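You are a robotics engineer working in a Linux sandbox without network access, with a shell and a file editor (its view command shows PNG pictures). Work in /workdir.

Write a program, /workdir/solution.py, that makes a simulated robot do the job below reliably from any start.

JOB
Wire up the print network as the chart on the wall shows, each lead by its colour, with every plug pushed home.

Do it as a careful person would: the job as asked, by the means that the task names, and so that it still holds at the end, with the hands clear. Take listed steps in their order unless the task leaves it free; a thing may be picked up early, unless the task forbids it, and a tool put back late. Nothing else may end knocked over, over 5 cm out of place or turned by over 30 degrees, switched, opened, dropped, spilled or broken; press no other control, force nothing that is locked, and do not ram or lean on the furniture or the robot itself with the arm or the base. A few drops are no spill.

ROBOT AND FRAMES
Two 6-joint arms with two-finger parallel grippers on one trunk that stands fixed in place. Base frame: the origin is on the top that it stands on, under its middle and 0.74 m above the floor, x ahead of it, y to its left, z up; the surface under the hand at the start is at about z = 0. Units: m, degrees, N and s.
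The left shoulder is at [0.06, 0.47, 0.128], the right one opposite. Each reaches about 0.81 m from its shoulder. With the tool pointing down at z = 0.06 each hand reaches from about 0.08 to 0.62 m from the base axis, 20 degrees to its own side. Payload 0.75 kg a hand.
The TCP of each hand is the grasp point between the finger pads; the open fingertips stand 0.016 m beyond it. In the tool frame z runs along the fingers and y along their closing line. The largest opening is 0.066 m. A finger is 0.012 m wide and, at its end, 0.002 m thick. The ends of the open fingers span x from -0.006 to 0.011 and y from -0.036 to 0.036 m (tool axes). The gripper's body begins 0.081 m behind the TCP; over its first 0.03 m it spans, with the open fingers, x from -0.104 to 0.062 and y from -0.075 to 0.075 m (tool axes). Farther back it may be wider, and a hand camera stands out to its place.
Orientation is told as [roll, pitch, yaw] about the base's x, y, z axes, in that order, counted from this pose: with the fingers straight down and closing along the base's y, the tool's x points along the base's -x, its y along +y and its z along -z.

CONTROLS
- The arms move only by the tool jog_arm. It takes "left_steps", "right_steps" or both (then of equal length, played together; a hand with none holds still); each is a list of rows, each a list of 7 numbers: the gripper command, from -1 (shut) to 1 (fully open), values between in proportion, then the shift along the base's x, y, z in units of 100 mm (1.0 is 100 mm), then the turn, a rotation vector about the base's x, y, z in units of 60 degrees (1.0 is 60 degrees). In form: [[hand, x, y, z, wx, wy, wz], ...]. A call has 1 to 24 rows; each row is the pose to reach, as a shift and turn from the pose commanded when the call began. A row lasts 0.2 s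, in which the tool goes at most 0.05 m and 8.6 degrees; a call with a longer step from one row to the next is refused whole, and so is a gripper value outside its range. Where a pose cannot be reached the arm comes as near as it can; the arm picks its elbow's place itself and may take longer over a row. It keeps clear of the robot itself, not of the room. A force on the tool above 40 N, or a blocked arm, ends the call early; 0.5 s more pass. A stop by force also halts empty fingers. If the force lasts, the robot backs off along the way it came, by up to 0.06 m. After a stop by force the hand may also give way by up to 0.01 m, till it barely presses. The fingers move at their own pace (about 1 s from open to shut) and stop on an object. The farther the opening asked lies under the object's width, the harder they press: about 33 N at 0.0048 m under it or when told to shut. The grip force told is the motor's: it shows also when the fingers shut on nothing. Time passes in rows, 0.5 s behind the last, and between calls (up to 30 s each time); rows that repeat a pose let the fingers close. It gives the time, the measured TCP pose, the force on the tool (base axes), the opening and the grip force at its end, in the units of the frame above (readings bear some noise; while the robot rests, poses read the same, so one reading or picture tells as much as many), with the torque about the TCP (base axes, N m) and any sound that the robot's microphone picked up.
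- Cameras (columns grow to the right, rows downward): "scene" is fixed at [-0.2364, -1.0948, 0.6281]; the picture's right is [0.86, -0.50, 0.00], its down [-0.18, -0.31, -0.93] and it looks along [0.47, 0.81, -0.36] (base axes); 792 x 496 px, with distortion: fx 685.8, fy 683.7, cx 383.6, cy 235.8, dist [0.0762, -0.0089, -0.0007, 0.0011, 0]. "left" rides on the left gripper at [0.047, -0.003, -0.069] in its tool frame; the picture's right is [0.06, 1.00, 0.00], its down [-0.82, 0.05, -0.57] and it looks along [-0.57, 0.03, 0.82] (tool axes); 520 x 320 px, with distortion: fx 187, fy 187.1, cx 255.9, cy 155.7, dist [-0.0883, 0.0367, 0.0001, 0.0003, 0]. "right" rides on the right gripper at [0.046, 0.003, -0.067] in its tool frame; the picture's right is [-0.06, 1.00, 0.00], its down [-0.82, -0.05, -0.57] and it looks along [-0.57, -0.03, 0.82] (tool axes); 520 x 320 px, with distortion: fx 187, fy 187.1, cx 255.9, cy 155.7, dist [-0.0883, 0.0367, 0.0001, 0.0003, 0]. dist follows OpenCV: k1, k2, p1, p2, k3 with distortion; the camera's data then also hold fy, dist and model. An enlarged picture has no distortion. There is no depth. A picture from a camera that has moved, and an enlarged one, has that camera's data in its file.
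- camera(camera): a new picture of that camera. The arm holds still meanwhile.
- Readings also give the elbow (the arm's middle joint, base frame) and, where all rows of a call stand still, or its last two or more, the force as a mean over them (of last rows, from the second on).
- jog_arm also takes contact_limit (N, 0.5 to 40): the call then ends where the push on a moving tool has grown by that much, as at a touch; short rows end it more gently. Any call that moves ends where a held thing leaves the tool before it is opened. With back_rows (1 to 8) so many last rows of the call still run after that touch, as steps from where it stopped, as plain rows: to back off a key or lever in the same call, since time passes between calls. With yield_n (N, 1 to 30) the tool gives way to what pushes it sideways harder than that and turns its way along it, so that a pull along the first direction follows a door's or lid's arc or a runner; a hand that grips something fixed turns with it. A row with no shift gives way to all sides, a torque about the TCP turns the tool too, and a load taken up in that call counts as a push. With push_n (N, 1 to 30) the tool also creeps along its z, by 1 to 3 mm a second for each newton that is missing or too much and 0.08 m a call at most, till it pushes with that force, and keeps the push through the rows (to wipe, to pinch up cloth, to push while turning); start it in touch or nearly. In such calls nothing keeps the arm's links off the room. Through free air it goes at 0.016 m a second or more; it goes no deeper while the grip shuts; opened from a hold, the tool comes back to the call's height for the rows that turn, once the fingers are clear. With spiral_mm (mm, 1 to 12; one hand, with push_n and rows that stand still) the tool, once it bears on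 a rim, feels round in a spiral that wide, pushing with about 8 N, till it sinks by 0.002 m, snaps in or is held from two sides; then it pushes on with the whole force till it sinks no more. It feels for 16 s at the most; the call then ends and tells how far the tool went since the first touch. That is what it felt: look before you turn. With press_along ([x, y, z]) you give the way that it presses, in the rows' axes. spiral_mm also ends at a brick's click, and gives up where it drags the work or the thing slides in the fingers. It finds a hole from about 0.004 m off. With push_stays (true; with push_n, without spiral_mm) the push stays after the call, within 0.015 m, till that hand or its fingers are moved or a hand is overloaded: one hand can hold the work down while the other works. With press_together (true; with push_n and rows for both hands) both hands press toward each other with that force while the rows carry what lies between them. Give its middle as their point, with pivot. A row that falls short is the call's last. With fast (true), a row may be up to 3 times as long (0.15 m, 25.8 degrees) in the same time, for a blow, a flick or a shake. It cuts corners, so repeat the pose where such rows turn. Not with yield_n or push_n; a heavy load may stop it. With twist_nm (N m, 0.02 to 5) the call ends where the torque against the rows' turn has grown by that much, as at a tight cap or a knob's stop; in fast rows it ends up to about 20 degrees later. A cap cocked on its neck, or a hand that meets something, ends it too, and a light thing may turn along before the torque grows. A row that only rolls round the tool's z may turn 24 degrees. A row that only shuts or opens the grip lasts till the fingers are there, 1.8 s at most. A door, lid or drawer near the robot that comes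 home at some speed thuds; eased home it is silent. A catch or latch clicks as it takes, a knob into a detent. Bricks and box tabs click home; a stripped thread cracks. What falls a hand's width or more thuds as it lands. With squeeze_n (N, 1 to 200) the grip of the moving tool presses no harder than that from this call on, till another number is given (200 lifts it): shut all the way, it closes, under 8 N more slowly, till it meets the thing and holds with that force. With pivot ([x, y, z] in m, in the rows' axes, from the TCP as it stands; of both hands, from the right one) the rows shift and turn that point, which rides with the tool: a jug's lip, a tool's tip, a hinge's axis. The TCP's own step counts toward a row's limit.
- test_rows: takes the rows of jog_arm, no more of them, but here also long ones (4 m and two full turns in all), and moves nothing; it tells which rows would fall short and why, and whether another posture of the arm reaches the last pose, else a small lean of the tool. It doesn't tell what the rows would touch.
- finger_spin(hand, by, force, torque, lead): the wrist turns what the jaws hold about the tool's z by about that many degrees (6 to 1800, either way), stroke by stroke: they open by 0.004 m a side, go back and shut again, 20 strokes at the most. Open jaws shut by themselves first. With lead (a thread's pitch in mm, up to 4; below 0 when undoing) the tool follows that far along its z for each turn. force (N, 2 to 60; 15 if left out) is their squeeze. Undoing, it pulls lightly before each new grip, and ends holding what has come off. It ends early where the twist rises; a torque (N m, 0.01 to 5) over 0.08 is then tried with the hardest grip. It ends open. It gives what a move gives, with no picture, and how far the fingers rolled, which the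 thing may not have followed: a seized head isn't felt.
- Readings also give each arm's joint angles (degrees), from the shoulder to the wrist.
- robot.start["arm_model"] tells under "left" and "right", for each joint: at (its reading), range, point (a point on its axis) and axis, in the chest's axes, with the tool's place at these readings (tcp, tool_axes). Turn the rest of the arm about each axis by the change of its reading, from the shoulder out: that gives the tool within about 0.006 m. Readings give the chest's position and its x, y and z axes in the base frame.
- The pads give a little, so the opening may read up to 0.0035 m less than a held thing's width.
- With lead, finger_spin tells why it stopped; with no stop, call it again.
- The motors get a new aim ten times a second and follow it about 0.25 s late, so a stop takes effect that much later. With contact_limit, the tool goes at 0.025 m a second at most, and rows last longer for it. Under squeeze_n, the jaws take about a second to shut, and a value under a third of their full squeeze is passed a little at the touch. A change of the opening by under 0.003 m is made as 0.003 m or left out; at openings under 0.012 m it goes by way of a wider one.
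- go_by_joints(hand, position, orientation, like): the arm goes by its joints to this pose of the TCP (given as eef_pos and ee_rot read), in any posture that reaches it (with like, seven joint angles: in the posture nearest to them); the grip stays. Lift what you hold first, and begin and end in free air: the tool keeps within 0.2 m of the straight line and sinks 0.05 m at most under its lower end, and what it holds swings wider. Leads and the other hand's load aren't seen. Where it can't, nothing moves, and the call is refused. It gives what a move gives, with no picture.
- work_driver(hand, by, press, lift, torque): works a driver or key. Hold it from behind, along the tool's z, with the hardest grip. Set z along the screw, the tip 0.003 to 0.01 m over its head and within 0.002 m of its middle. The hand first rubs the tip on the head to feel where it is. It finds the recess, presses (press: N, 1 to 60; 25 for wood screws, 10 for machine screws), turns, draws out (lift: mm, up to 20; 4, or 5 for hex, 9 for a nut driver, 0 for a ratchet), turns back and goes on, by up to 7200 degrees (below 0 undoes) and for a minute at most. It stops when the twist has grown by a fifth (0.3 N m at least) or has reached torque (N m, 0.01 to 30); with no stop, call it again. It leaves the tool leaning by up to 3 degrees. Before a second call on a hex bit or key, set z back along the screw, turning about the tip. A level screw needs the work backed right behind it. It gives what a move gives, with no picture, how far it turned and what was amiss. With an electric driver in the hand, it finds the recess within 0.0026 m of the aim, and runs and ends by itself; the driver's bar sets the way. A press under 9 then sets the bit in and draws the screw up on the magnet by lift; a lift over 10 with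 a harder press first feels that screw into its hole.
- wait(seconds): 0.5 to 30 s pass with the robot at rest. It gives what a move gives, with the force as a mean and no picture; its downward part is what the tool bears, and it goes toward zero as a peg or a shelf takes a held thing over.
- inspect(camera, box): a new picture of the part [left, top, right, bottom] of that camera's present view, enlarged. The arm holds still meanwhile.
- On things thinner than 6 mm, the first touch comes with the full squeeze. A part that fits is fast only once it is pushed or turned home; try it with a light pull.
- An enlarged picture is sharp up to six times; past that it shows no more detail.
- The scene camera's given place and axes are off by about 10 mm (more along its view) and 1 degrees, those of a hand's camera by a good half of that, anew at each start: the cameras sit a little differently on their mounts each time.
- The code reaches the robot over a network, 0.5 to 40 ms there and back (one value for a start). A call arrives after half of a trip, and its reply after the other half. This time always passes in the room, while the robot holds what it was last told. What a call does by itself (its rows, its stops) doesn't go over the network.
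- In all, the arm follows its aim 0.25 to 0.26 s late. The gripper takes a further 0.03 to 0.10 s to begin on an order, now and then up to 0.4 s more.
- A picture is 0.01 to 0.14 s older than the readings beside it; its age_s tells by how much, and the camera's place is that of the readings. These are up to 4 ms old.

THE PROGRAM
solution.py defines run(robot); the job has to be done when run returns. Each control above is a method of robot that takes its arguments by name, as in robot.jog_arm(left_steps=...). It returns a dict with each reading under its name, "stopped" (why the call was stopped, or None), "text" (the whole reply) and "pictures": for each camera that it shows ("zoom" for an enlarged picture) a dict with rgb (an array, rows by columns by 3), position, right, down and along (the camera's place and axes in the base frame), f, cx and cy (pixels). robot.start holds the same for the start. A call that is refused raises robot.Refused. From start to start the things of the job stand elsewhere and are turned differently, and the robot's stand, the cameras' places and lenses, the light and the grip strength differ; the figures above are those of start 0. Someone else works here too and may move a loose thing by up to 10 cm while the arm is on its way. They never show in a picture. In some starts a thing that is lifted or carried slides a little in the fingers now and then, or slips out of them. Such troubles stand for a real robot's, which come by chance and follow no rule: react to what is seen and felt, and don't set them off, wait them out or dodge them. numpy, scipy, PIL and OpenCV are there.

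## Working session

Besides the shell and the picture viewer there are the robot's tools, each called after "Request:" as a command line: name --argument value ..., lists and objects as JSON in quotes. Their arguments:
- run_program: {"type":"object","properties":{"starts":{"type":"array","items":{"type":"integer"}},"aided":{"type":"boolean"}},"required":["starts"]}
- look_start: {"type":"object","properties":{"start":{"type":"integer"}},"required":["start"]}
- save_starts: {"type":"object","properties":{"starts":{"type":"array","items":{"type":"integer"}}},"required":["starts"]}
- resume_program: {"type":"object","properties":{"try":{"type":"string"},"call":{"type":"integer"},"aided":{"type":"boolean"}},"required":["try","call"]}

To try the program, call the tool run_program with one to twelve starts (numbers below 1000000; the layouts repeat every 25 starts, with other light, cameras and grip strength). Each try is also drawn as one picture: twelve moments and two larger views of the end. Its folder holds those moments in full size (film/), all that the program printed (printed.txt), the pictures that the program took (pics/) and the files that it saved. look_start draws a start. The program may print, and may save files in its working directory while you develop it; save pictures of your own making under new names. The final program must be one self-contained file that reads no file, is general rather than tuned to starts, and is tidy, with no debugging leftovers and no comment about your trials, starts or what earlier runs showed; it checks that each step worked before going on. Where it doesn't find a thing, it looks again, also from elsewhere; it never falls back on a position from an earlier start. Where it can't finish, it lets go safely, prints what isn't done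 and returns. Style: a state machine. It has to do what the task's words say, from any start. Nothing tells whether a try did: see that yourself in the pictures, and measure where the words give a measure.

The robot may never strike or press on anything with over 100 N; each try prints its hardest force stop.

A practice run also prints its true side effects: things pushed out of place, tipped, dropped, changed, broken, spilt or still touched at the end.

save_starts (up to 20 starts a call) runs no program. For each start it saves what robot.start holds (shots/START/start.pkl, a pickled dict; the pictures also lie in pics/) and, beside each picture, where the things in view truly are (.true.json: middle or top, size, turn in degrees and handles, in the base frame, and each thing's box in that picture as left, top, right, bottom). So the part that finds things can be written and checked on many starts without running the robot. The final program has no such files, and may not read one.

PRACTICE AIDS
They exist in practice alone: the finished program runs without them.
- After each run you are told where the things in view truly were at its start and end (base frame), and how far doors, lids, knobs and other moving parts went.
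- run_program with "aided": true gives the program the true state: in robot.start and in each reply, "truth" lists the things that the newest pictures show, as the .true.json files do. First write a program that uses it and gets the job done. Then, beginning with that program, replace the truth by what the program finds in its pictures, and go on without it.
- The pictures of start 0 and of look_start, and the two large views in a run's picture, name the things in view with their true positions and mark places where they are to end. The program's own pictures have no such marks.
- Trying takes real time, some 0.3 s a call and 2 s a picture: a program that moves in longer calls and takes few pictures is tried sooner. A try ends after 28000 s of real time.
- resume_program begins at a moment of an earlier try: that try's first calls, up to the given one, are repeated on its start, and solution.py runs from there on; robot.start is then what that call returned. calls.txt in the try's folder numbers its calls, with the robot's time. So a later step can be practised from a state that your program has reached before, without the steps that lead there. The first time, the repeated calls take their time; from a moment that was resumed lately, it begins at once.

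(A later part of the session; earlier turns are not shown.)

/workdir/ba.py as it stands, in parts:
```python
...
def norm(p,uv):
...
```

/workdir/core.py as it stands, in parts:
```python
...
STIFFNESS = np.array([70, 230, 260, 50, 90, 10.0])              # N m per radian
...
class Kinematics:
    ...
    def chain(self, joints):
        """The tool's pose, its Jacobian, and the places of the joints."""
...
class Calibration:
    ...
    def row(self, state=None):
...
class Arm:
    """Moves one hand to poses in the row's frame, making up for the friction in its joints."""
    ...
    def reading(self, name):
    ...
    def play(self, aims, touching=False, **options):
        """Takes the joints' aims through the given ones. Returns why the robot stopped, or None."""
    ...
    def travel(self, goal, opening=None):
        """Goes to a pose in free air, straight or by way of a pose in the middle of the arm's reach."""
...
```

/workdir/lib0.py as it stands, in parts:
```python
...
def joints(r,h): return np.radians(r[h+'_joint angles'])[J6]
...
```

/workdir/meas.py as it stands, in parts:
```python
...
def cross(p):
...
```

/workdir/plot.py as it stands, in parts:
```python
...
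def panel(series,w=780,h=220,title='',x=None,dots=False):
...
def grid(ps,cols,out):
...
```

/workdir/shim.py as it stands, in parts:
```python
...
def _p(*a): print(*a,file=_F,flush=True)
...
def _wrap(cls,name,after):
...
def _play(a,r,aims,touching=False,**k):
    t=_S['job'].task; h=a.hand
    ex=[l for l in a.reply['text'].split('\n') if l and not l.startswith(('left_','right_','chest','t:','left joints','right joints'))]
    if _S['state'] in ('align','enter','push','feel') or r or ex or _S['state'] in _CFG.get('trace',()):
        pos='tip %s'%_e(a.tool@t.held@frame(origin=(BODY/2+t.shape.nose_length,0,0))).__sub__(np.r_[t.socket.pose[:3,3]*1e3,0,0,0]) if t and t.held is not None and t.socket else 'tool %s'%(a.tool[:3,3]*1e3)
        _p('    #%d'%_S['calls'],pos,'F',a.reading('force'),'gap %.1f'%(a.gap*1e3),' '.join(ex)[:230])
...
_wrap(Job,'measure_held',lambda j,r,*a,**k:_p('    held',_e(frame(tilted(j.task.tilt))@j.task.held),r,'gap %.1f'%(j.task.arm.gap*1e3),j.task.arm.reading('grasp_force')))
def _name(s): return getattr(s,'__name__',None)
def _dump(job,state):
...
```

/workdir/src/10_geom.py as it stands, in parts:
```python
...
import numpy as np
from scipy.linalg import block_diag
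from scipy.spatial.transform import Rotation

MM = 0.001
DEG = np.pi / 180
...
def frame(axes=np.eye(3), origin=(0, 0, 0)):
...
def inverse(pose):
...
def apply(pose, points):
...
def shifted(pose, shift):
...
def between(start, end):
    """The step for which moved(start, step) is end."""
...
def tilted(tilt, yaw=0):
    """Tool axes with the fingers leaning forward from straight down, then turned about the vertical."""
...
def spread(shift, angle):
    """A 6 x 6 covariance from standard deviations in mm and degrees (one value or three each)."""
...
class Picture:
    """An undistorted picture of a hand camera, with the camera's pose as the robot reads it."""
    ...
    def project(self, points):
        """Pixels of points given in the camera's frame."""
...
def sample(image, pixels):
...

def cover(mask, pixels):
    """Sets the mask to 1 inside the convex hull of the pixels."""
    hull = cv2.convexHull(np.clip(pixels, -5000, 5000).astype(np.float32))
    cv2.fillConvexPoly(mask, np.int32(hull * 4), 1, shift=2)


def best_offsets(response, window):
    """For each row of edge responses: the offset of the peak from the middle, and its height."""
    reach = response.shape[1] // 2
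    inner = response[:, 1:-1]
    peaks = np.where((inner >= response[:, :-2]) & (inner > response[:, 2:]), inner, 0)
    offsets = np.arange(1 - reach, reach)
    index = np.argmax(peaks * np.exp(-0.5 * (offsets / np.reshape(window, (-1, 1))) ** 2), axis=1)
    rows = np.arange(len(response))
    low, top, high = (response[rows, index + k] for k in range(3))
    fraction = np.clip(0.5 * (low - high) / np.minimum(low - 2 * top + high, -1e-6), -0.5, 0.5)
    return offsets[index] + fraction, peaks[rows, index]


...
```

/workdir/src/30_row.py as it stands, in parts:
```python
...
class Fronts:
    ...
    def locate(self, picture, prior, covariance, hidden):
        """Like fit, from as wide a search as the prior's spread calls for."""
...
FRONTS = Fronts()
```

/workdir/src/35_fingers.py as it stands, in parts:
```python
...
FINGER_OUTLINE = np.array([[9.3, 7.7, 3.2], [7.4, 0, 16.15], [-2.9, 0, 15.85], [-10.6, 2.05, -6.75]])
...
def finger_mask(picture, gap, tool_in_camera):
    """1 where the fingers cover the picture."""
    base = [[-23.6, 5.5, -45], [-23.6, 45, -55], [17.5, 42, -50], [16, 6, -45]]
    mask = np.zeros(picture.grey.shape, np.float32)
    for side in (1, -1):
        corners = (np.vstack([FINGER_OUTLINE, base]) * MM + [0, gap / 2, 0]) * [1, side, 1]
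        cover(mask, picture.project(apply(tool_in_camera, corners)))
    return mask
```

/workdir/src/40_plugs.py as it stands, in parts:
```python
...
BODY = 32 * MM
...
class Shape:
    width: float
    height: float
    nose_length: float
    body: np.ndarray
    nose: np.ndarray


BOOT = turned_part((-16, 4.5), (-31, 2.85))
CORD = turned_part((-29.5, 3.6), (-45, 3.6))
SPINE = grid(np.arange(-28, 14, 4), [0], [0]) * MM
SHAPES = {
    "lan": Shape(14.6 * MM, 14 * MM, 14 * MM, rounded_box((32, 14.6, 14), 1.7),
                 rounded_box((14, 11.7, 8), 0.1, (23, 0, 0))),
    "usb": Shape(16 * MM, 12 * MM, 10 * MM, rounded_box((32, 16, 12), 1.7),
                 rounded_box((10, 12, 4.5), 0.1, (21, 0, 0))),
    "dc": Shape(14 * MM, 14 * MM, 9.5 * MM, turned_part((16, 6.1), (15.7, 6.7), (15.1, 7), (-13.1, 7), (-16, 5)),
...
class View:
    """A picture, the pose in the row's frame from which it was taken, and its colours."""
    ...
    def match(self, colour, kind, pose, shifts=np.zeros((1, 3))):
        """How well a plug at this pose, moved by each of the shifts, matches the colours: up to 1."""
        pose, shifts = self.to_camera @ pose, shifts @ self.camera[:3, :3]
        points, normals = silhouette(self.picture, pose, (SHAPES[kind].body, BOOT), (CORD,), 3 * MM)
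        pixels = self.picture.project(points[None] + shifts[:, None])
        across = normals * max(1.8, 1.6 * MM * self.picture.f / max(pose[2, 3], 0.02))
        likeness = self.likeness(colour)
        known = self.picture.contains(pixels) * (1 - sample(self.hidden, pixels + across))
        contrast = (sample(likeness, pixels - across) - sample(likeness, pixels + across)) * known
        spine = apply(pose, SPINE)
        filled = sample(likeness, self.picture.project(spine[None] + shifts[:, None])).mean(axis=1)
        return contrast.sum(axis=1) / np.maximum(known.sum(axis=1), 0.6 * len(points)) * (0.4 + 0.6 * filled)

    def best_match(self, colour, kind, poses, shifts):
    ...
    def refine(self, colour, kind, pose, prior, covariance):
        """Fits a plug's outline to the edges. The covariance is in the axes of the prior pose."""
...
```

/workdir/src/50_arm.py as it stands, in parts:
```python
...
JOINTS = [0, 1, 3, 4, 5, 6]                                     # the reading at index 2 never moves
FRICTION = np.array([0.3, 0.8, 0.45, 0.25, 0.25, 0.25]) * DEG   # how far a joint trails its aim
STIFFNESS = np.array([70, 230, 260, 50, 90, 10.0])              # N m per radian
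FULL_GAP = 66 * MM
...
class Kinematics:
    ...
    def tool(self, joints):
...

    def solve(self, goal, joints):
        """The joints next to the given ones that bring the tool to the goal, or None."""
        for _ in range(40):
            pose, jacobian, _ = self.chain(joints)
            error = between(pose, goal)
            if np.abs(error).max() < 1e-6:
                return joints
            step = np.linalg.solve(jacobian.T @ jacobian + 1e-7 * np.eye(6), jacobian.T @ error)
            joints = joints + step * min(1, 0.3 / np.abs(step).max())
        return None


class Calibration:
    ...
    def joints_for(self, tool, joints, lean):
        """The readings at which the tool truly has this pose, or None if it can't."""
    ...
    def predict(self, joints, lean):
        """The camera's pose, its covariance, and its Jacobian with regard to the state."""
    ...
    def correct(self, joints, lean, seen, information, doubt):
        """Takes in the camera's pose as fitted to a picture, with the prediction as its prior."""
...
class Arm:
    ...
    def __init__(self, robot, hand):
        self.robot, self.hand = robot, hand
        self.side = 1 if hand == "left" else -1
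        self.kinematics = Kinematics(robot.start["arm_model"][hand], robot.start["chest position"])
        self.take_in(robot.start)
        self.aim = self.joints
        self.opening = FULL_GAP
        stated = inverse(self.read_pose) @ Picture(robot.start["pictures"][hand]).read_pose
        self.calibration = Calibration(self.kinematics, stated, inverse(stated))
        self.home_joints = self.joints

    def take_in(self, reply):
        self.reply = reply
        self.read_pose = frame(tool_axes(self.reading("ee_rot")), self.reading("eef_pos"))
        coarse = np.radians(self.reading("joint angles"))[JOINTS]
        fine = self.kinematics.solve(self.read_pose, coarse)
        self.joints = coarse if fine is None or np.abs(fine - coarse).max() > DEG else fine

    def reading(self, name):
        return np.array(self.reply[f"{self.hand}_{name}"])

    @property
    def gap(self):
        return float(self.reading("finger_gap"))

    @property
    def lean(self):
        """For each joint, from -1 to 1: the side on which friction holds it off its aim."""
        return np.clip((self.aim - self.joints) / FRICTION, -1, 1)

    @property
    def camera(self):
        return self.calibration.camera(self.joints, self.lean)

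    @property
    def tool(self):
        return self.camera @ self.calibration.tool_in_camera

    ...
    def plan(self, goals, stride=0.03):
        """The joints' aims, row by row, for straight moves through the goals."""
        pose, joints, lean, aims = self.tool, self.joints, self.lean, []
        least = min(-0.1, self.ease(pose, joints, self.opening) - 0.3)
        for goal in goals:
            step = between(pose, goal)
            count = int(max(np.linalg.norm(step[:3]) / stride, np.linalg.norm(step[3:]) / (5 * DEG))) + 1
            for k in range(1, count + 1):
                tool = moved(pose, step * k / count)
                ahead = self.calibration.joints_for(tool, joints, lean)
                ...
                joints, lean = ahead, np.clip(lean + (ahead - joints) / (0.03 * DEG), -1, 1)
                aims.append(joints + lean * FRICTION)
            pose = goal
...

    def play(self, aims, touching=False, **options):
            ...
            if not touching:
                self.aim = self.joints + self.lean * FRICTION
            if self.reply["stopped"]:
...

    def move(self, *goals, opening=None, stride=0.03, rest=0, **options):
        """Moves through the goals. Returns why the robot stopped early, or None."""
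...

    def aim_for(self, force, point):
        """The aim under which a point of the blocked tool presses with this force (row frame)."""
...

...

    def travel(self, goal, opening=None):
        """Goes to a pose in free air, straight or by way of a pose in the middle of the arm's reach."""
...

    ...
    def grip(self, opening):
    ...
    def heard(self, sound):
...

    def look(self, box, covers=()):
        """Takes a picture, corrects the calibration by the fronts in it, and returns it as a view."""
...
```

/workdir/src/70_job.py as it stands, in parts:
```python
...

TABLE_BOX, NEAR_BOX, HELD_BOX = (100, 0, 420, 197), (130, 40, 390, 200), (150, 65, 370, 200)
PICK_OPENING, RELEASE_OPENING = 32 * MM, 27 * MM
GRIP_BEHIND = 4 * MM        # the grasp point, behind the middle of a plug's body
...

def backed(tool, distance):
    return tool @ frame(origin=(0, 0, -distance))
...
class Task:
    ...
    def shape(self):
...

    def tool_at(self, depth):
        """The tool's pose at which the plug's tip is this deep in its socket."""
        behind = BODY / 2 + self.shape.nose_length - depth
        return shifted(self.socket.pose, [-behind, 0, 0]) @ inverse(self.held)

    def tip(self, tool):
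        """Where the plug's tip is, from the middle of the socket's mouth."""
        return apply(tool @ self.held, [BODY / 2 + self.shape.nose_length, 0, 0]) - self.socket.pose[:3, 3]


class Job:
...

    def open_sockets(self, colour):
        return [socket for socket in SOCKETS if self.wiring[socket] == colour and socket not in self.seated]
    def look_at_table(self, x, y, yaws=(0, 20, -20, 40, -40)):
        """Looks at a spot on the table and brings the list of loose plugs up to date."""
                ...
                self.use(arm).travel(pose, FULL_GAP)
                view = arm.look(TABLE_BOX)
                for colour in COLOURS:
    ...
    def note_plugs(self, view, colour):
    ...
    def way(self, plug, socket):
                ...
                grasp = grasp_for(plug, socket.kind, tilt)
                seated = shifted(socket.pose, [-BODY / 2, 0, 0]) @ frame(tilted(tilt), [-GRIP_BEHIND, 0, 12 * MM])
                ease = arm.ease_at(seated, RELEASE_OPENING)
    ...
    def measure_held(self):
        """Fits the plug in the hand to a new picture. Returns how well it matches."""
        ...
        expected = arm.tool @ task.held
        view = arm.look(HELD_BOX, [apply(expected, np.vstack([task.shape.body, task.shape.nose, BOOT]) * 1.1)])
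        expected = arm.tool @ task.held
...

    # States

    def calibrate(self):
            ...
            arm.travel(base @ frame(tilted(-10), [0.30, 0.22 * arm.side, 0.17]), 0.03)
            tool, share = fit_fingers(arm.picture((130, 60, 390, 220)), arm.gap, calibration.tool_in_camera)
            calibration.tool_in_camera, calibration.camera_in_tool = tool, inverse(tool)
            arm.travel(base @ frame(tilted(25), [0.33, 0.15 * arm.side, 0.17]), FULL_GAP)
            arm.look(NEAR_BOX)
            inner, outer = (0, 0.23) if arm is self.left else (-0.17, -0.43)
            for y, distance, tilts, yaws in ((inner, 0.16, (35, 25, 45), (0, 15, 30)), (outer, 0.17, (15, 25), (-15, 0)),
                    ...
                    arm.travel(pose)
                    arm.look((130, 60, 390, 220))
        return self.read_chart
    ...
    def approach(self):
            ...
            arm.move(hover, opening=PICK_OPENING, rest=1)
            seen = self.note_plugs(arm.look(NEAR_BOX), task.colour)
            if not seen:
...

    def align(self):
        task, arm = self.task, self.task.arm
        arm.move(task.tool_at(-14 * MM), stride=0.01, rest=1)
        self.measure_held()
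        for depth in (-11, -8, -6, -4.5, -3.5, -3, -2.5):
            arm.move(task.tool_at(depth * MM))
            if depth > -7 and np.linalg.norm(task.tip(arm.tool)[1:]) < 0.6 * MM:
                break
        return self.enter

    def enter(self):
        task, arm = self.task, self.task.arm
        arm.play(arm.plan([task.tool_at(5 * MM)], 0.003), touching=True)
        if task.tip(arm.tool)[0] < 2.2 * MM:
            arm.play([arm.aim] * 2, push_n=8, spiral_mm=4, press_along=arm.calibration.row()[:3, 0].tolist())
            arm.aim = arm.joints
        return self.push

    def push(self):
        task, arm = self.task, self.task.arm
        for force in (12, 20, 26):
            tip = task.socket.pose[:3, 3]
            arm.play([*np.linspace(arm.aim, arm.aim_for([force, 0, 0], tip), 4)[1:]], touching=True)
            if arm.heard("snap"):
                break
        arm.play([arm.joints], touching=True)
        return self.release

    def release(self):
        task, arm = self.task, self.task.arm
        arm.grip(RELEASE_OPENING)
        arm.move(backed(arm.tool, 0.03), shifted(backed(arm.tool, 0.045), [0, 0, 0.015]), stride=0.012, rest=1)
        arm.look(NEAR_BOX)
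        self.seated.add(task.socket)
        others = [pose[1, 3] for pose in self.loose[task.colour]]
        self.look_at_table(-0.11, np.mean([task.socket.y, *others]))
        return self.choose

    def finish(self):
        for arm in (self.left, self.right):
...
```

View /workdir/v/a.png

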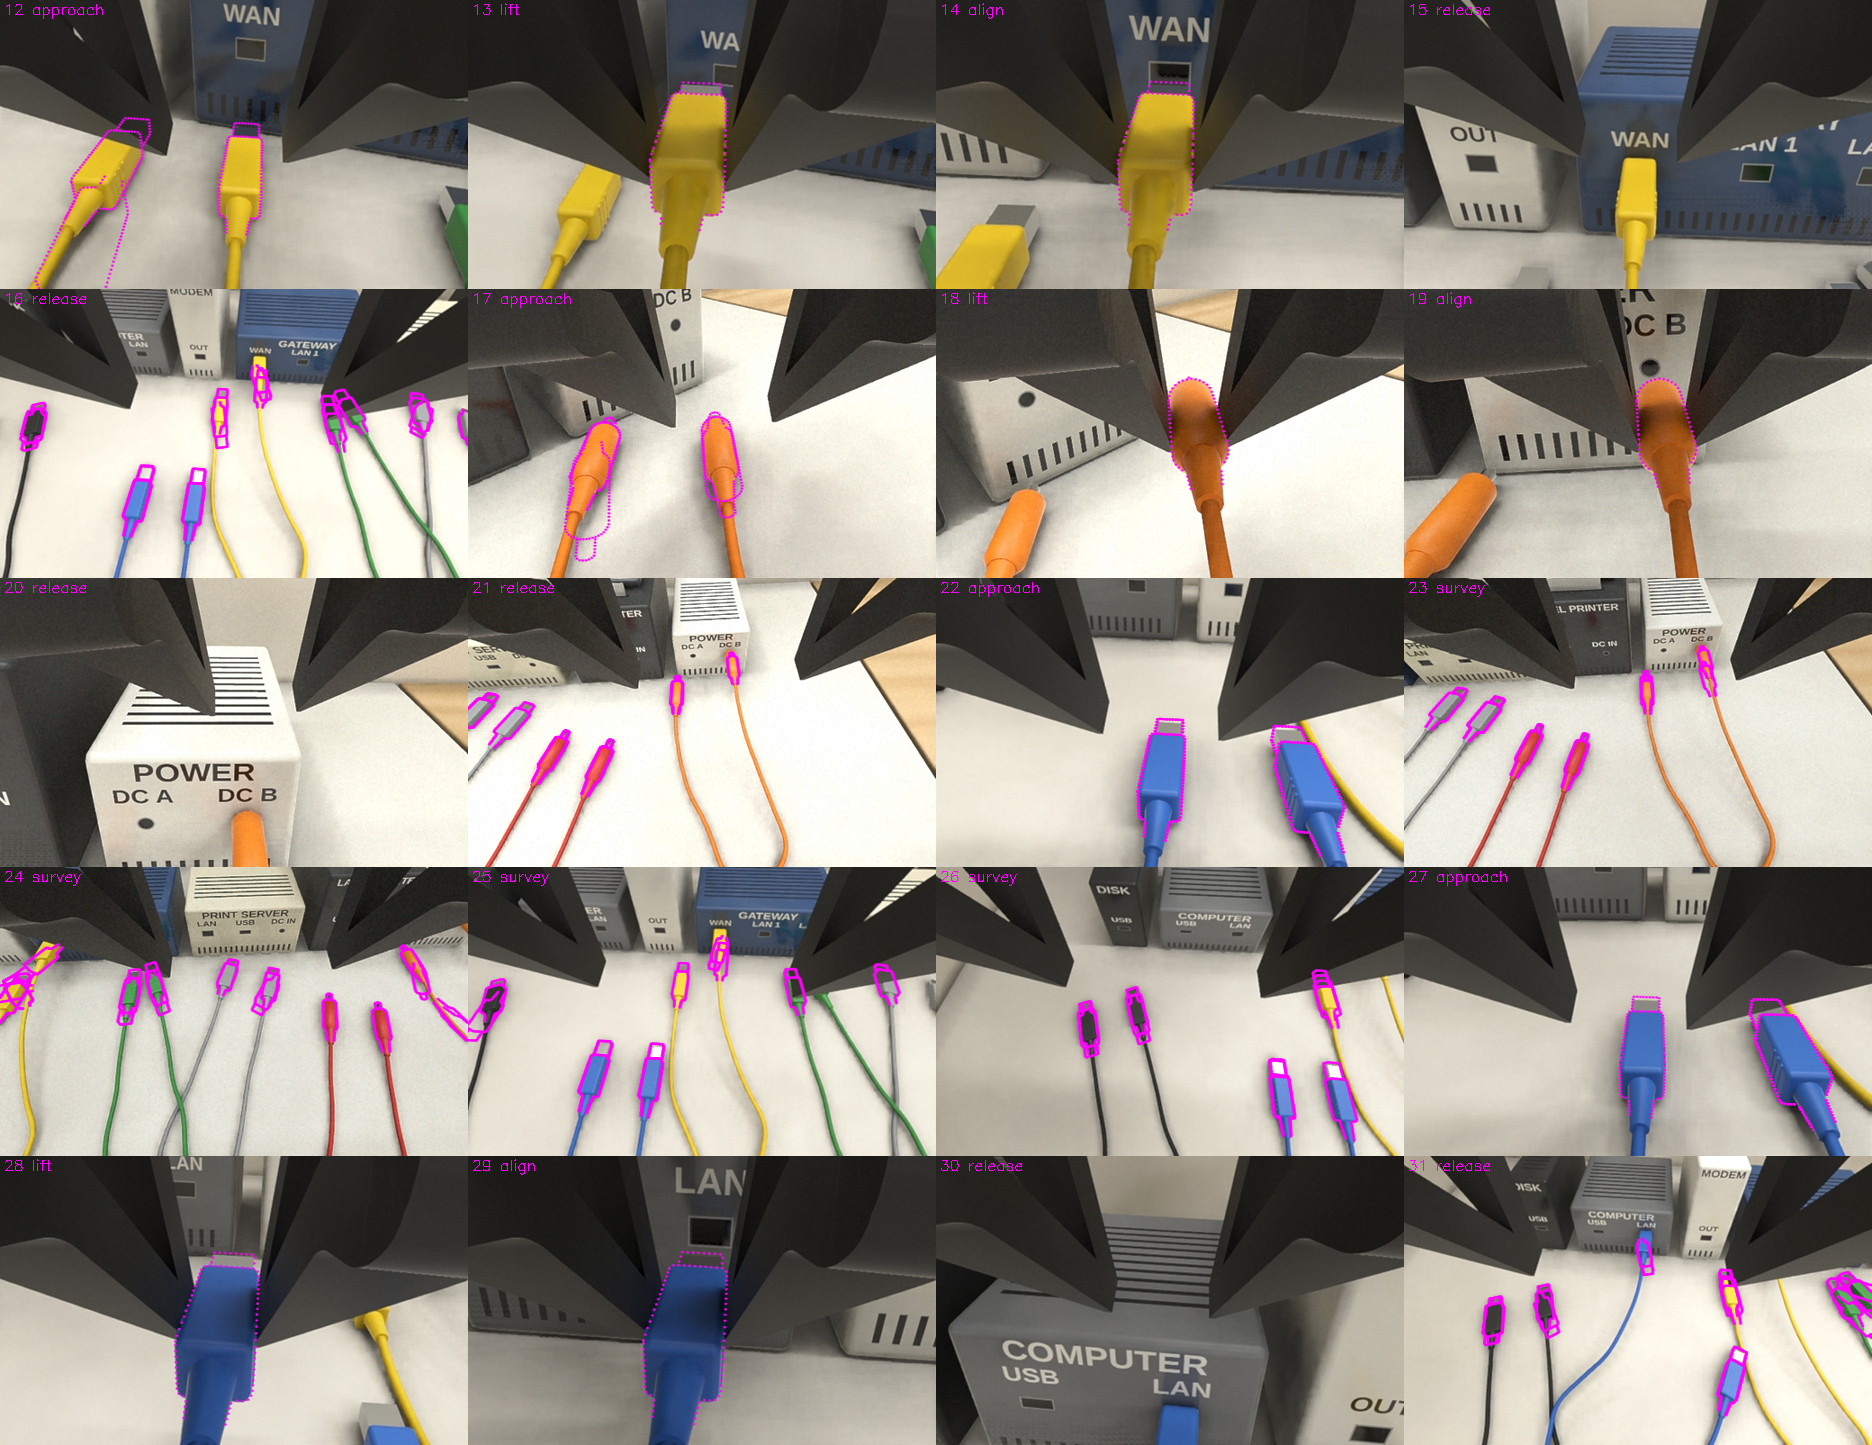

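```bash
cd /workdir; cat > solution.py <<'E'
import sys; sys.path.insert(0,'/workdir')
from dev import *
import traceback
def run(robot):
    rng=np.random.default_rng(1); D=[]
    try:
        L,R=Arm(robot,'left'),Arm(robot,'right')
        R.travel(inverse(R.calibration.row())@frame(tilted(0),[0.33,-0.35,0.20]))
        for a,p,t in ((L,[0.38,0.12,0.1],30),(L,[0.44,0.04,0.13],40),(L,[0.37,0.38,0.1],25),(R,[0.37,-0.2,0.1],30)):
            if a is R: L.travel(inverse(L.calibration.row())@frame(tilted(0),[0.34,0.42,0.21]))
            a.calibration.state[0]=0.6
            B=inverse(a.calibration.row()); a.travel(B@frame(tilted(t),p),0.014); q0=a.joints.copy(); S=[]
            dirn=np.ones(6)
            for k in range(36):
                dirn*=np.where(rng.random(6)<0.22,-1,1); dirn=np.where(np.abs(a.aim-q0)>2.5*DEG,-np.sign(a.aim-q0),dirn)
                aim=a.aim+dirn*rng.uniform(0.05,0.9,6)*DEG*[0.6,1,1,1,1,1]
                n=(1,1,3)[k%3]
                b=a.aim.copy(); a.play(list(np.linspace(b,aim,n+1)[1:]),touching=True)
                J=a.kinematics.chain(a.joints)[1]
                S.append(dict(aim=a.aim.copy(),q=a.joints.copy(),J=J,W=np.r_[a.reading('force'),a.reading('torque')],n=n,t=a.reply['t']))
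            D.append(S)
    except Exception: traceback.print_exc(file=open('log.txt','w'))
    pickle.dump(D,open('d.pkl','wb'))
E
```

```text
(no output)
```

Request:
run_program --starts '[6]'

```text
start 6: the program ran to its end; ended at 135 s after 150 calls; force stops 0; side effects: none; picture: runs/023_start6/film.png
truly, at the start (base frame, m): black usb lead middle [0.359, 0.342, 0.003]; black usb plug middle [0.464, 0.397, 0.006], turned -76.0 degrees; black usb plug middle [0.477, 0.344, 0.006], turned -76.0 degrees; blue network lead middle [0.324, 0.209, 0.003]; blue network plug middle [0.423, 0.276, 0.007], turned -69.0 degrees; blue network plug middle [0.442, 0.226, 0.007], turned -69.0 degrees; yellow network lead middle [0.352, 0.107, 0.003]; yellow network plug middle [0.472, 0.109, 0.007], turned -102.0 degrees; yellow network plug middle [0.46, 0.056, 0.007], turned -102.0 degrees; green network lead middle [0.369, -0.041, 0.003]; green network plug middle [0.478, 0.006, 0.007], turned -78.0 degrees; green network plug middle [0.489, -0.047, 0.007], turned -78.0 degrees; grey usb lead middle [0.261, -0.129, 0.003]; grey usb plug middle [0.37, -0.084, 0.006], turned -81.0 degrees; grey usb plug middle [0.378, -0.137, 0.006], turned -81.0 degrees; red power lead middle [0.361, -0.207, 0.003]
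truly, at the end (base frame, m): black usb lead middle [0.359, 0.342, 0.003]; blue network lead middle [0.324, 0.209, 0.003]; blue network plug middle [0.423, 0.276, 0.007], turned -69.0 degrees; blue network plug middle [0.442, 0.226, 0.007], turned -69.0 degrees; yellow network lead middle [0.352, 0.107, 0.003]; yellow network plug middle [0.472, 0.109, 0.007], turned -102.0 degrees; yellow network plug middle [0.46, 0.056, 0.007], turned -102.0 degrees; green network lead middle [0.369, -0.041, 0.003]; green network plug middle [0.478, 0.006, 0.007], turned -78.0 degrees; green network plug middle [0.489, -0.047, 0.007], turned -78.0 degrees; grey usb lead middle [0.261, -0.129, 0.003]; grey usb plug middle [0.37, -0.084, 0.006], turned -81.0 degrees; grey usb plug middle [0.378, -0.137, 0.006], turned -81.0 degrees; red power lead middle [0.361, -0.207, 0.003]; red power plug middle [0.479, -0.204, 0.007], turned -102.0 degrees; red power plug middle [0.468, -0.257, 0.007], turned -102.0 degrees
```

```bash
cd /workdir; cat > t1.py <<'E'
from dev import *
from plot import *
D=pickle.load(open('runs/023_start6/d.pkl','rb')); ps=[]
for S in D:
    q=np.array([s['q'] for s in S]); aim=np.array([s['aim'] for s in S]); tau=np.array([-s['J'].T@s['W'] for s in S])
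    print('q',q.mean(0)/DEG); e=aim-q; dq=np.diff(q,axis=0); da=np.diff(aim,axis=0); dt=np.diff(tau,axis=0)
    for j in range(6):
        x=da[:,j]-dq[:,j]; k=x@dt[:,j]/(x@x); r=(dt[:,j]/k-x)
        up=dq[:,j]>0.12*DEG; dn=dq[:,j]<-0.12*DEG; T=tau[1:,j]
        print(j,'kp %.0f res %.2f deg'%(k,r.std()/DEG),'up %.2f±%.2f dn %.2f±%.2f'%(T[up].mean(),T[up].std(),T[dn].mean(),T[dn].std()),'half %.2f deg'%((T[up].mean()-T[dn].mean())/2/k/DEG), 'e: up %.2f±%.2f dn %.2f±%.2f'%(e[1:,j][up].mean()/DEG,e[1:,j][up].std()/DEG,e[1:,j][dn].mean()/DEG,e[1:,j][dn].std()/DEG))
        if S is D[1] or S is D[3]: ps.append(panel([(aim[:,j]-q[0,j])/DEG,(q[:,j]-q[0,j])/DEG,(q[:,j]-q[0,j]+tau[:,j]/STIFFNESS[j])/DEG],600,200,str(j)))
grid(ps,3,'v/a.png')
E
python3 t1.py
```

```text
q [ 58.45  17.07 100.69 -31.84  50.61  76.21]
0 kp -18 res 1.73 deg up 0.06±0.47 dn -0.39±0.41 half -0.72 deg e: up 0.05±0.14 dn -0.24±0.08
1 kp 71 res 0.67 deg up 0.66±0.86 dn -1.45±0.59 half 0.85 deg e: up 0.74±0.06 dn -0.57±0.11
2 kp 199 res 0.24 deg up 1.88±0.43 dn -1.82±1.18 half 0.53 deg e: up -0.46±0.12 dn -1.36±0.28
3 kp 10 res 1.41 deg up -0.00±0.30 dn -0.01±0.25 half 0.02 deg e: up 0.32±0.19 dn 0.12±0.16
4 kp 48 res 0.93 deg up -0.02±1.38 dn 0.45±0.81 half -0.28 deg e: up 0.56±0.21 dn 0.23±0.16
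5 kp -1 res 3.54 deg up 0.02±0.04 dn -0.02±0.05 half -1.22 deg e: up 0.11±0.15 dn -0.09±0.18
q [ 60.04  31.96  73.77 -38.95  60.25  73.2 ]
0 kp 16 res 2.47 deg up 0.04±0.96 dn -0.53±0.51 half 1.04 deg e: up 0.08±0.09 dn -0.20±0.08
1 kp 64 res 0.63 deg up 0.77±0.93 dn -1.28±1.26 half 0.92 deg e: up 0.65±0.12 dn -1.21±0.28
2 kp 125 res 0.51 deg up 2.17±0.83 dn -1.72±0.68 half 0.89 deg e: up 0.81±0.29 dn 0.14±0.20
3 kp 13 res 0.92 deg up -0.11±0.31 dn 0.10±0.27 half -0.45 deg e: up 0.38±0.13 dn 0.11±0.14
4 kp 40 res 1.25 deg up -0.16±1.25 dn 1.50±0.93 half -1.17 deg e: up -0.18±0.26 dn -0.43±0.21
5 kp 3 res 0.93 deg up 0.03±0.04 dn -0.00±0.04 half 0.28 deg e: up 0.05±0.28 dn -0.12±0.22
q [ 20.26 -15.9  133.72 -13.    38.26  31.91]
0 kp -39 res 0.54 deg up 0.14±0.28 dn -0.17±0.23 half -0.22 deg e: up 0.17±0.18 dn -0.05±0.16
1 kp 45 res 0.72 deg up 0.06±0.77 dn -0.91±0.62 half 0.62 deg e: up 1.26±0.12 dn 0.47±0.20
2 kp 247 res 0.16 deg up 1.82±0.59 dn -2.04±0.55 half 0.45 deg e: up 0.40±0.09 dn -0.34±0.12
3 kp 9 res 0.89 deg up -0.00±0.14 dn -0.11±0.09 half 0.36 deg e: up -0.41±0.50 dn -0.64±0.25
4 kp 33 res 1.36 deg up 0.44±0.79 dn -0.28±0.80 half 0.63 deg e: up 0.21±0.20 dn -0.24±0.25
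5 kp 5 res 0.80 deg up -0.02±0.05 dn 0.01±0.05 half -0.16 deg e: up 0.43±0.34 dn 0.34±0.53
q [ 50.49   5.5  118.19 -33.41  43.49  71.13]
0 kp -19 res 1.30 deg up -0.05±0.27 dn -0.13±0.38 half -0.12 deg e: up 0.02±0.09 dn -0.16±0.10
1 kp 81 res 0.47 deg up 0.49±0.70 dn -1.24±0.73 half 0.61 deg e: up 0.91±0.06 dn -0.27±0.11
2 kp 241 res 0.21 deg up 1.44±1.26 dn -1.55±1.06 half 0.36 deg e: up 0.18±0.25 dn -0.42±0.24
3 kp 5 res 2.87 deg up 0.00±0.26 dn -0.07±0.22 half 0.47 deg e: up 0.18±0.23 dn 0.02±0.27
4 kp 17 res 2.57 deg up 0.23±0.65 dn 0.52±0.91 half -0.48 deg e: up 0.31±0.19 dn 0.13±0.19
5 kp 3 res 1.24 deg up -0.00±0.05 dn -0.01±0.05 half 0.06 deg e: up -0.46±0.26 dn -0.48±0.26
```

View /workdir/v/a.png

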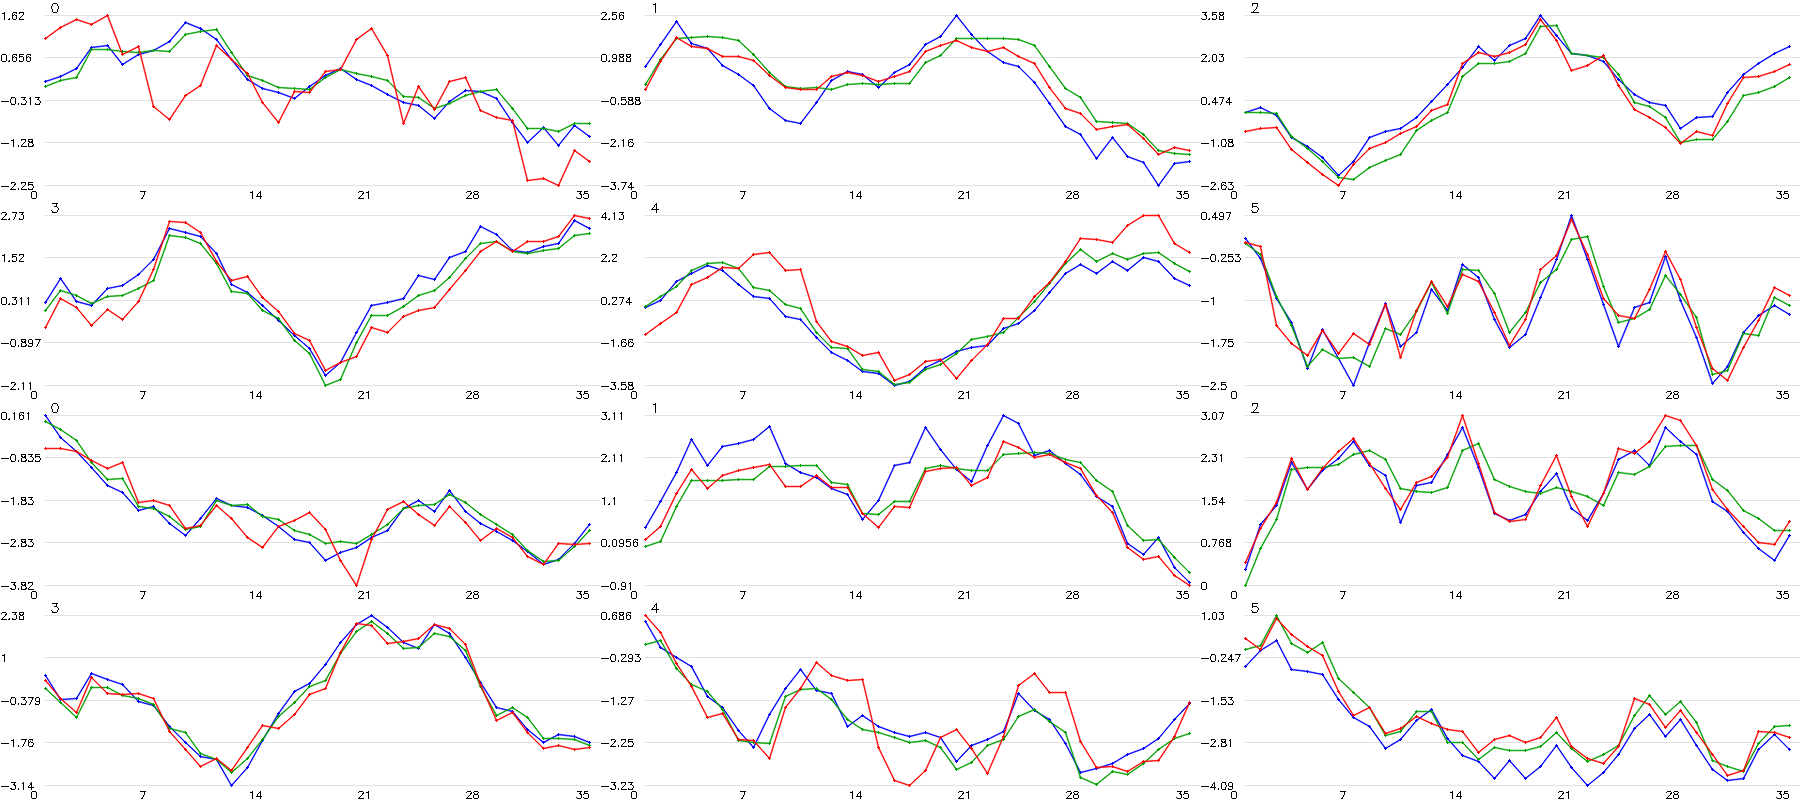

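```bash
cd /workdir; python3 - <<'E'
s=open('src/10_geom.py').read()
s=s.replace("from scipy.linalg import block_diag\n","from scipy.linalg import block_diag\nfrom scipy.optimize import lsq_linear\n")
open('src/10_geom.py','w').write(s)
s=open('src/50_arm.py').read()
s=s.replace('''FRICTION = np.array([0.3, 0.8, 0.45, 0.25, 0.25, 0.25]) * DEG   # how far a joint trails its aim
''','')
s=s.replace('''    def solve(self, goal, joints):''','''    def friction(self, joints):
        """How far each joint trails its aim. The shoulder's share grows with the arm's reach."""
        places = self.chain(joints)[2]
        reach = np.linalg.norm(places[4, :2] - places[0, :2])
        return np.array([0.12, 1.65 * reach, 0.33, 0.1, 0.13, 0.09]) * DEG

    def solve(self, goal, joints):''')
s=s.replace("return np.clip((self.aim - self.joints) / FRICTION, -1, 1)","return np.clip((self.aim - self.joints) / self.friction, -1, 1)")
s=s.replace("aims.append(joints + lean * FRICTION)","aims.append(joints + lean * self.kinematics.friction(joints))")
s=s.replace("self.aim = self.joints + self.lean * FRICTION","self.aim = self.joints + self.lean * self.friction")
s=s.replace('''> DEG else fine
''','''> DEG else fine
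        self.friction = self.kinematics.friction(self.joints)
''')
s=s.replace('''        stated = inverse(self.read_pose) @ Picture(robot.start["pictures"][hand]).read_pose
''','''        whole = Picture(robot.start["pictures"][hand])
        self.lens = whole.f, whole.centre, whole.size
        stated = inverse(self.read_pose) @ whole.read_pose
''')
a=s.index("    def aim_for("); b=s.index("    def travel(")
s=s[:a]+'''    def jacobian_at(self, point):
        """The Jacobian, in the row's axes, of the tool's pose about a point given in the tool's frame."""
        jacobian = np.kron(np.eye(2), self.calibration.row()[:3, :3].T) @ self.kinematics.chain(self.joints)[1]
        jacobian[:3] += np.cross(jacobian[3:].T, self.tool[:3, :3] @ point).T
        return jacobian

    def edge_forward(self, goal, tip):
        """One small step toward the goal that lines up a tip (tool frame) across the row's x.

        Shoulder and elbow keep their direction, since turning back costs them millimetres.
        """
        jacobian = self.jacobian_at(tip)
        error = np.r_[apply(goal, tip) - apply(self.tool, tip), between(self.tool, goal)[3:]]
        weights = 1 / np.array([1.2 * MM, 0.2 * MM, 0.2 * MM, 0.7 * DEG, 0.7 * DEG, 0.7 * DEG])
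        forward = np.linalg.lstsq(jacobian, np.eye(6)[0])[0] * [0, 1, 1, 0, 0, 0]
        bounds = np.where(forward > 0, 0, -np.inf), np.where(forward < 0, 0, np.inf)
        step = lsq_linear(jacobian * weights[:, None], error * weights, bounds).x
        lean = np.clip(self.lean + step / (0.03 * DEG), -1, 1)
        self.play([self.joints + step + lean * self.friction])

    def press(self, goal, tip, force):
        """Aims the tool so that, held at the goal, its tip presses with this force (row axes)."""
        joints = self.calibration.joints_for(goal, self.joints, self.lean)
        if joints is None:
            raise Unreachable
        aim = joints + self.jacobian_at(tip)[:3].T @ force / STIFFNESS
        return self.play(list(np.linspace(self.aim, aim, 4)[1:]), touching=True)

    def picture(self, target, width):
        """An enlarged picture, so many of the camera's pixels wide, around a point in the row's frame."""
        f, centre, size = self.lens
        point = apply(inverse(self.camera), target)
        half = size * width / size[0] / 2
        middle = np.clip(centre + f * point[:2] / point[2], half, size - half)
        reply = self.robot.inspect(camera=self.hand, box=np.r_[middle - half, middle + half].round(1).tolist())
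        return Picture(reply["pictures"]["zoom"])

'''+s[b:]
a=s.index("    def look(")
s=s[:a]+'''    def look(self, target, width, ignored=(), watched=()):
        """Takes a picture, corrects the calibration by the fronts in it, and returns it as a view.

        `ignored` and `watched` are convex things that hide the fronts; the view keeps the watched ones.
        """
        picture, calibration = self.picture(target, width), self.calibration
        prior, covariance, _ = calibration.predict(self.joints, self.lean)
        hidden = finger_mask(picture, self.gap, calibration.tool_in_camera)
        cover(hidden, picture, inverse(prior), ignored)
        covered = cover(hidden.copy(), picture, inverse(prior), watched)
        seen, information, matched = FRONTS.locate(picture, prior, covariance, covered)
        surprise = between(prior, seen) @ np.linalg.solve(covariance, between(prior, seen))
        located = len(matched) > 50 and surprise < 60
        if located:
            first = covariance[0, 0] > 0.02 ** 2
            calibration.correct(self.joints, self.lean, seen, information, spread(3, 1) if first else spread(0.15, 0.08))
        return View(picture, self.camera, hidden, len(matched) * located)
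'''
open('src/50_arm.py','w').write(s)

s=open('src/10_geom.py').read()
a=s.index("def cover("); b=s.index("def best_offsets(")
s=s[:a]+'''def cover(mask, picture, to_camera, solids):
    """Sets the mask to 1 where the convex solids, each given by its corners, show in the picture."""
    for corners in solids:
        points = apply(to_camera, corners)
        if points[:, 2].min() > 5 * MM:
            hull = cv2.convexHull(picture.project(points).astype(np.float32))
            cv2.fillConvexPoly(mask, np.int32(hull * 4), 1, shift=2)
    return mask


'''+s[b:]
open('src/10_geom.py','w').write(s)
s=open('src/35_fingers.py').read()
a=s.index("    base = [[")
s=s[:a]+'''    roots = [[-23.6, 5.5, -45], [-23.6, 45, -45], [17.5, 42, -50], [16, 6, -45]]
    corners = np.vstack([FINGER_OUTLINE, roots]) * MM + [0, gap / 2, 0]
    return cover(np.zeros_like(picture.grey), picture, tool_in_camera, (corners, corners * [1, -1, 1]))
'''
open('src/35_fingers.py','w').write(s)

s=open('src/40_plugs.py').read()
s=s.replace('''    nose: np.ndarray
''','''    nose: np.ndarray

    @property
    def tip(self):
        return np.array([BODY / 2 + self.nose_length, 0, 0])

    def hulls(self, pose):
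        """Two convex solids that enclose a plug at this pose, with a little to spare."""
        return [apply(pose, np.vstack([self.body, end]) * [1.05, 1.2, 1.2]) for end in (self.nose, BOOT)]
''')
s=s.replace("contrast = (sample(likeness, pixels - across)","contrast = (sample(likeness, pixels - across)")
open('src/40_plugs.py','w').write(s)

s=open('src/70_job.py').read()
s=s.replace("TABLE_BOX, NEAR_BOX, HELD_BOX = (100, 0, 420, 197), (130, 40, 390, 200), (150, 65, 370, 200)\n","WIDE, NEAR, CLOSE = 320, 260, 220      # widths of the enlarged pictures, in the camera's pixels\n")
s=s.replace("view = arm.look(TABLE_BOX)","view = self.look(np.array([x + 0.02, y, 0]), WIDE)")
s=s.replace('''    def open_sockets(''','''    def look(self, target, width, watched=()):
        seated = [hull for socket in self.seated for hull in SHAPES[socket.kind].hulls(home(socket))]
        return self.working.look(target, width, seated, watched)

    def open_sockets(''')
s=s.replace('''def backed(''','''def home(socket):
    """The pose of a plug that is pushed home."""
    return shifted(socket.pose, [-BODY / 2, 0, 0])


def backed(''')
s=s.replace("shifted(socket.pose, [-BODY / 2, 0, 0]) @ frame(tilted(tilt)","home(socket) @ frame(tilted(tilt)")
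s=s.replace("view = arm.look(HELD_BOX, [apply(expected, np.vstack([task.shape.body, task.shape.nose, BOOT]) * 1.1)])","view = self.look(apply(expected, [5 * MM, 0, 5 * MM]), CLOSE, task.shape.hulls(expected))")
s=s.replace("arm.picture((130, 60, 390, 220))","arm.picture(arm.tool[:3, 3], NEAR)")
s=s.replace('''            arm.look(NEAR_BOX)
            inner''','''            self.look(apply(arm.camera, [0, -0.02, 0.1]), NEAR)
            inner''')
s=s.replace("arm.look((130, 60, 390, 220))","self.look(np.array([0, y, 0.04]), NEAR)")
s=s.replace("self.note_plugs(arm.look(NEAR_BOX), task.colour)","self.note_plugs(self.look(task.plug[:3, 3], NEAR), task.colour)")
s=s.replace('''        behind = BODY / 2 + self.shape.nose_length - depth
        return shifted(self.socket.pose, [-behind, 0, 0]) @ inverse(self.held)
''','''        return shifted(self.socket.pose, [depth, *aside] - self.shape.tip) @ inverse(self.held)
''').replace("def tool_at(self, depth):","def tool_at(self, depth, aside=(0, 0)):")
s=s.replace('''    def tip(self, tool):
        """Where the plug's tip is, from the middle of the socket's mouth."""
        return apply(tool @ self.held, [BODY / 2 + self.shape.nose_length, 0, 0]) - self.socket.pose[:3, 3]
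''','''    @property
    def tip_in_tool(self):
        return apply(self.held, self.shape.tip)

    @property
    def tip(self):
        """Where the plug's tip is, from the middle of the socket's mouth."""
        return apply(self.arm.tool, self.tip_in_tool) - self.socket.pose[:3, 3]
''')
a=s.index("    def align("); b=s.index("    def finish(")
s=s[:a]+'''    def align(self):
        task, arm = self.task, self.task.arm
        arm.move(task.tool_at(-14 * MM), stride=0.01, rest=1)
        self.measure_held()
        for _ in range(8):
            depth, aside = task.tip[0], np.linalg.norm(task.tip[1:])
            if depth > -1.5 * MM or (depth > -3.5 * MM and aside < 0.8 * MM):
                break
            arm.edge_forward(task.tool_at(min(0.55 * depth, -2 * MM)), task.tip_in_tool)
        return self.enter

    def enter(self):
        task, arm = self.task, self.task.arm
        arm.play([arm.aim] * 2, push_n=6, spiral_mm=3, press_along=arm.calibration.row()[:3, 0].tolist())
        if not arm.reply["stopped"]:
            arm.play(arm.plan([shifted(arm.tool, [0.012, 0, 0])], 0.003), contact_limit=1)
        return self.push

    def push(self):
        task, arm = self.task, self.task.arm
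        for force in (8, 16, 22, 27):
            arm.press(task.tool_at(task.tip[0] + 2 * MM, task.tip[1:]), task.tip_in_tool, [force, 0, 0])
            if arm.heard("snap"):
                break
        arm.play([arm.joints], touching=True)
        return self.release

    def release(self):
        task, arm = self.task, self.task.arm
        arm.grip(RELEASE_OPENING)
        arm.move(backed(arm.tool, 0.03), shifted(backed(arm.tool, 0.04), [-0.015, 0, 0]), stride=0.012, rest=1)
        view = self.look(home(task.socket)[:3, 3], NEAR, task.shape.hulls(home(task.socket)))
        self.measure_seated(view, task.socket)
        self.seated.add(task.socket)
        others = [pose[1, 3] for pose in self.loose[task.colour]]
        self.look_at_table(-0.11, np.mean([task.socket.y, *others]))
        return self.choose

'''+s[b:]
s=s.replace('''    # States
''','''    def measure_seated(self, view, socket):
        """How far the plug in a socket stands out from its home, and how well it matches."""
        colour = self.wiring[socket]
        start, _ = view.best_match(colour, socket.kind, [home(socket)], grid(np.arange(-12, 2.1, 0.5), [0], [0]) * MM)
        pose, _ = view.refine(colour, socket.kind, start, start, spread(np.array([2, 0.5, 0.3]), 1))
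        return home(socket)[0, 3] - pose[0, 3], view.match(colour, socket.kind, pose)[0]

    # States
''')
open('src/70_job.py','w').write(s)
s=open('shim.py').read()
s=s.replace("def _name(","_wrap(Job,'measure_seated',lambda j,r,v,s:_p('    SEATED',s.name,'out %.1f score %.2f'%(r[0]*1e3,r[1])))\ndef _name(")
s=s.replace("ex=[l for l in","ex=[l.replace('the commanded pose is now the measured one','').replace('tool went since the first touch','went') for l in").replace("'right joints'))]","'right joints','stops so far'))]")
open('shim.py','w').write(s)
E
echo '{"limit":14}' > cfg.json; python3 build.py shim.py; python3 -c "import solution"
```

```text
(no output)
```

Request:
run_program --starts '[0]'

```text
start 0: the program ran to its end; ended at 486 s after 321 calls; force stops 1, the hardest at 40 N; side effects: none; picture: runs/024_start0/film.png
truly, at the start (base frame, m): black usb lead middle [0.216, 0.343, 0.003]; black usb plug middle [0.313, 0.411, 0.006], turned -69.0 degrees; black usb plug middle [0.333, 0.36, 0.006], turned -69.0 degrees; blue network lead middle [0.147, 0.187, 0.003]; blue network plug middle [0.263, 0.214, 0.007], turned -90.0 degrees; blue network plug middle [0.263, 0.16, 0.007], turned -90.0 degrees; yellow network lead middle [0.258, 0.095, 0.003]; yellow network plug middle [0.367, 0.146, 0.007], turned -78.0 degrees; yellow network plug middle [0.378, 0.093, 0.007], turned -78.0 degrees; green network lead middle [0.255, -0.026, 0.004]; green network plug middle [0.363, 0.011, 0.007], turned -87.0 degrees; green network plug middle [0.374, -0.015, 0.007], turned -72.0 degrees; grey usb lead middle [0.262, -0.089, 0.003]; grey usb plug middle [0.379, -0.101, 0.006], turned -106.0 degrees; grey usb plug middle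 [0.362, -0.152, 0.006], turned -109.0 degrees; red power lead middle [0.203, -0.208, 0.003]
truly, at the end (base frame, m): black usb lead middle [0.275, 0.35, 0.003]; black usb plug middle [0.39, 0.386, 0.006], turned -88.0 degrees; black usb plug middle [0.39, 0.314, 0.006], turned -93.0 degrees; blue network lead middle [0.297, 0.149, 0.028]; blue network plug middle [0.4, 0.251, 0.046], turned -90.0 degrees; blue network plug middle [0.401, 0.047, 0.046], turned -90.0 degrees; yellow network lead middle [0.285, 0.137, 0.022]; yellow network plug middle [0.401, 0.176, 0.045], turned -90.0 degrees; yellow network plug middle [0.396, 0.101, 0.045], turned -90.0 degrees; green network lead middle [0.256, -0.029, 0.003]; green network plug middle [0.363, 0.011, 0.007], turned -87.0 degrees; green network plug middle [0.374, -0.015, 0.007], turned -72.0 degrees; grey usb lead middle [0.284, -0.198, 0.013]; grey usb plug middle [0.39, -0.122, 0.006], turned -71.0 degrees; grey usb plug middle [0.398, -0.244, 0.046], turned -90.0 degrees; red power lead middle [0.265, -0.332, 0.013]
```

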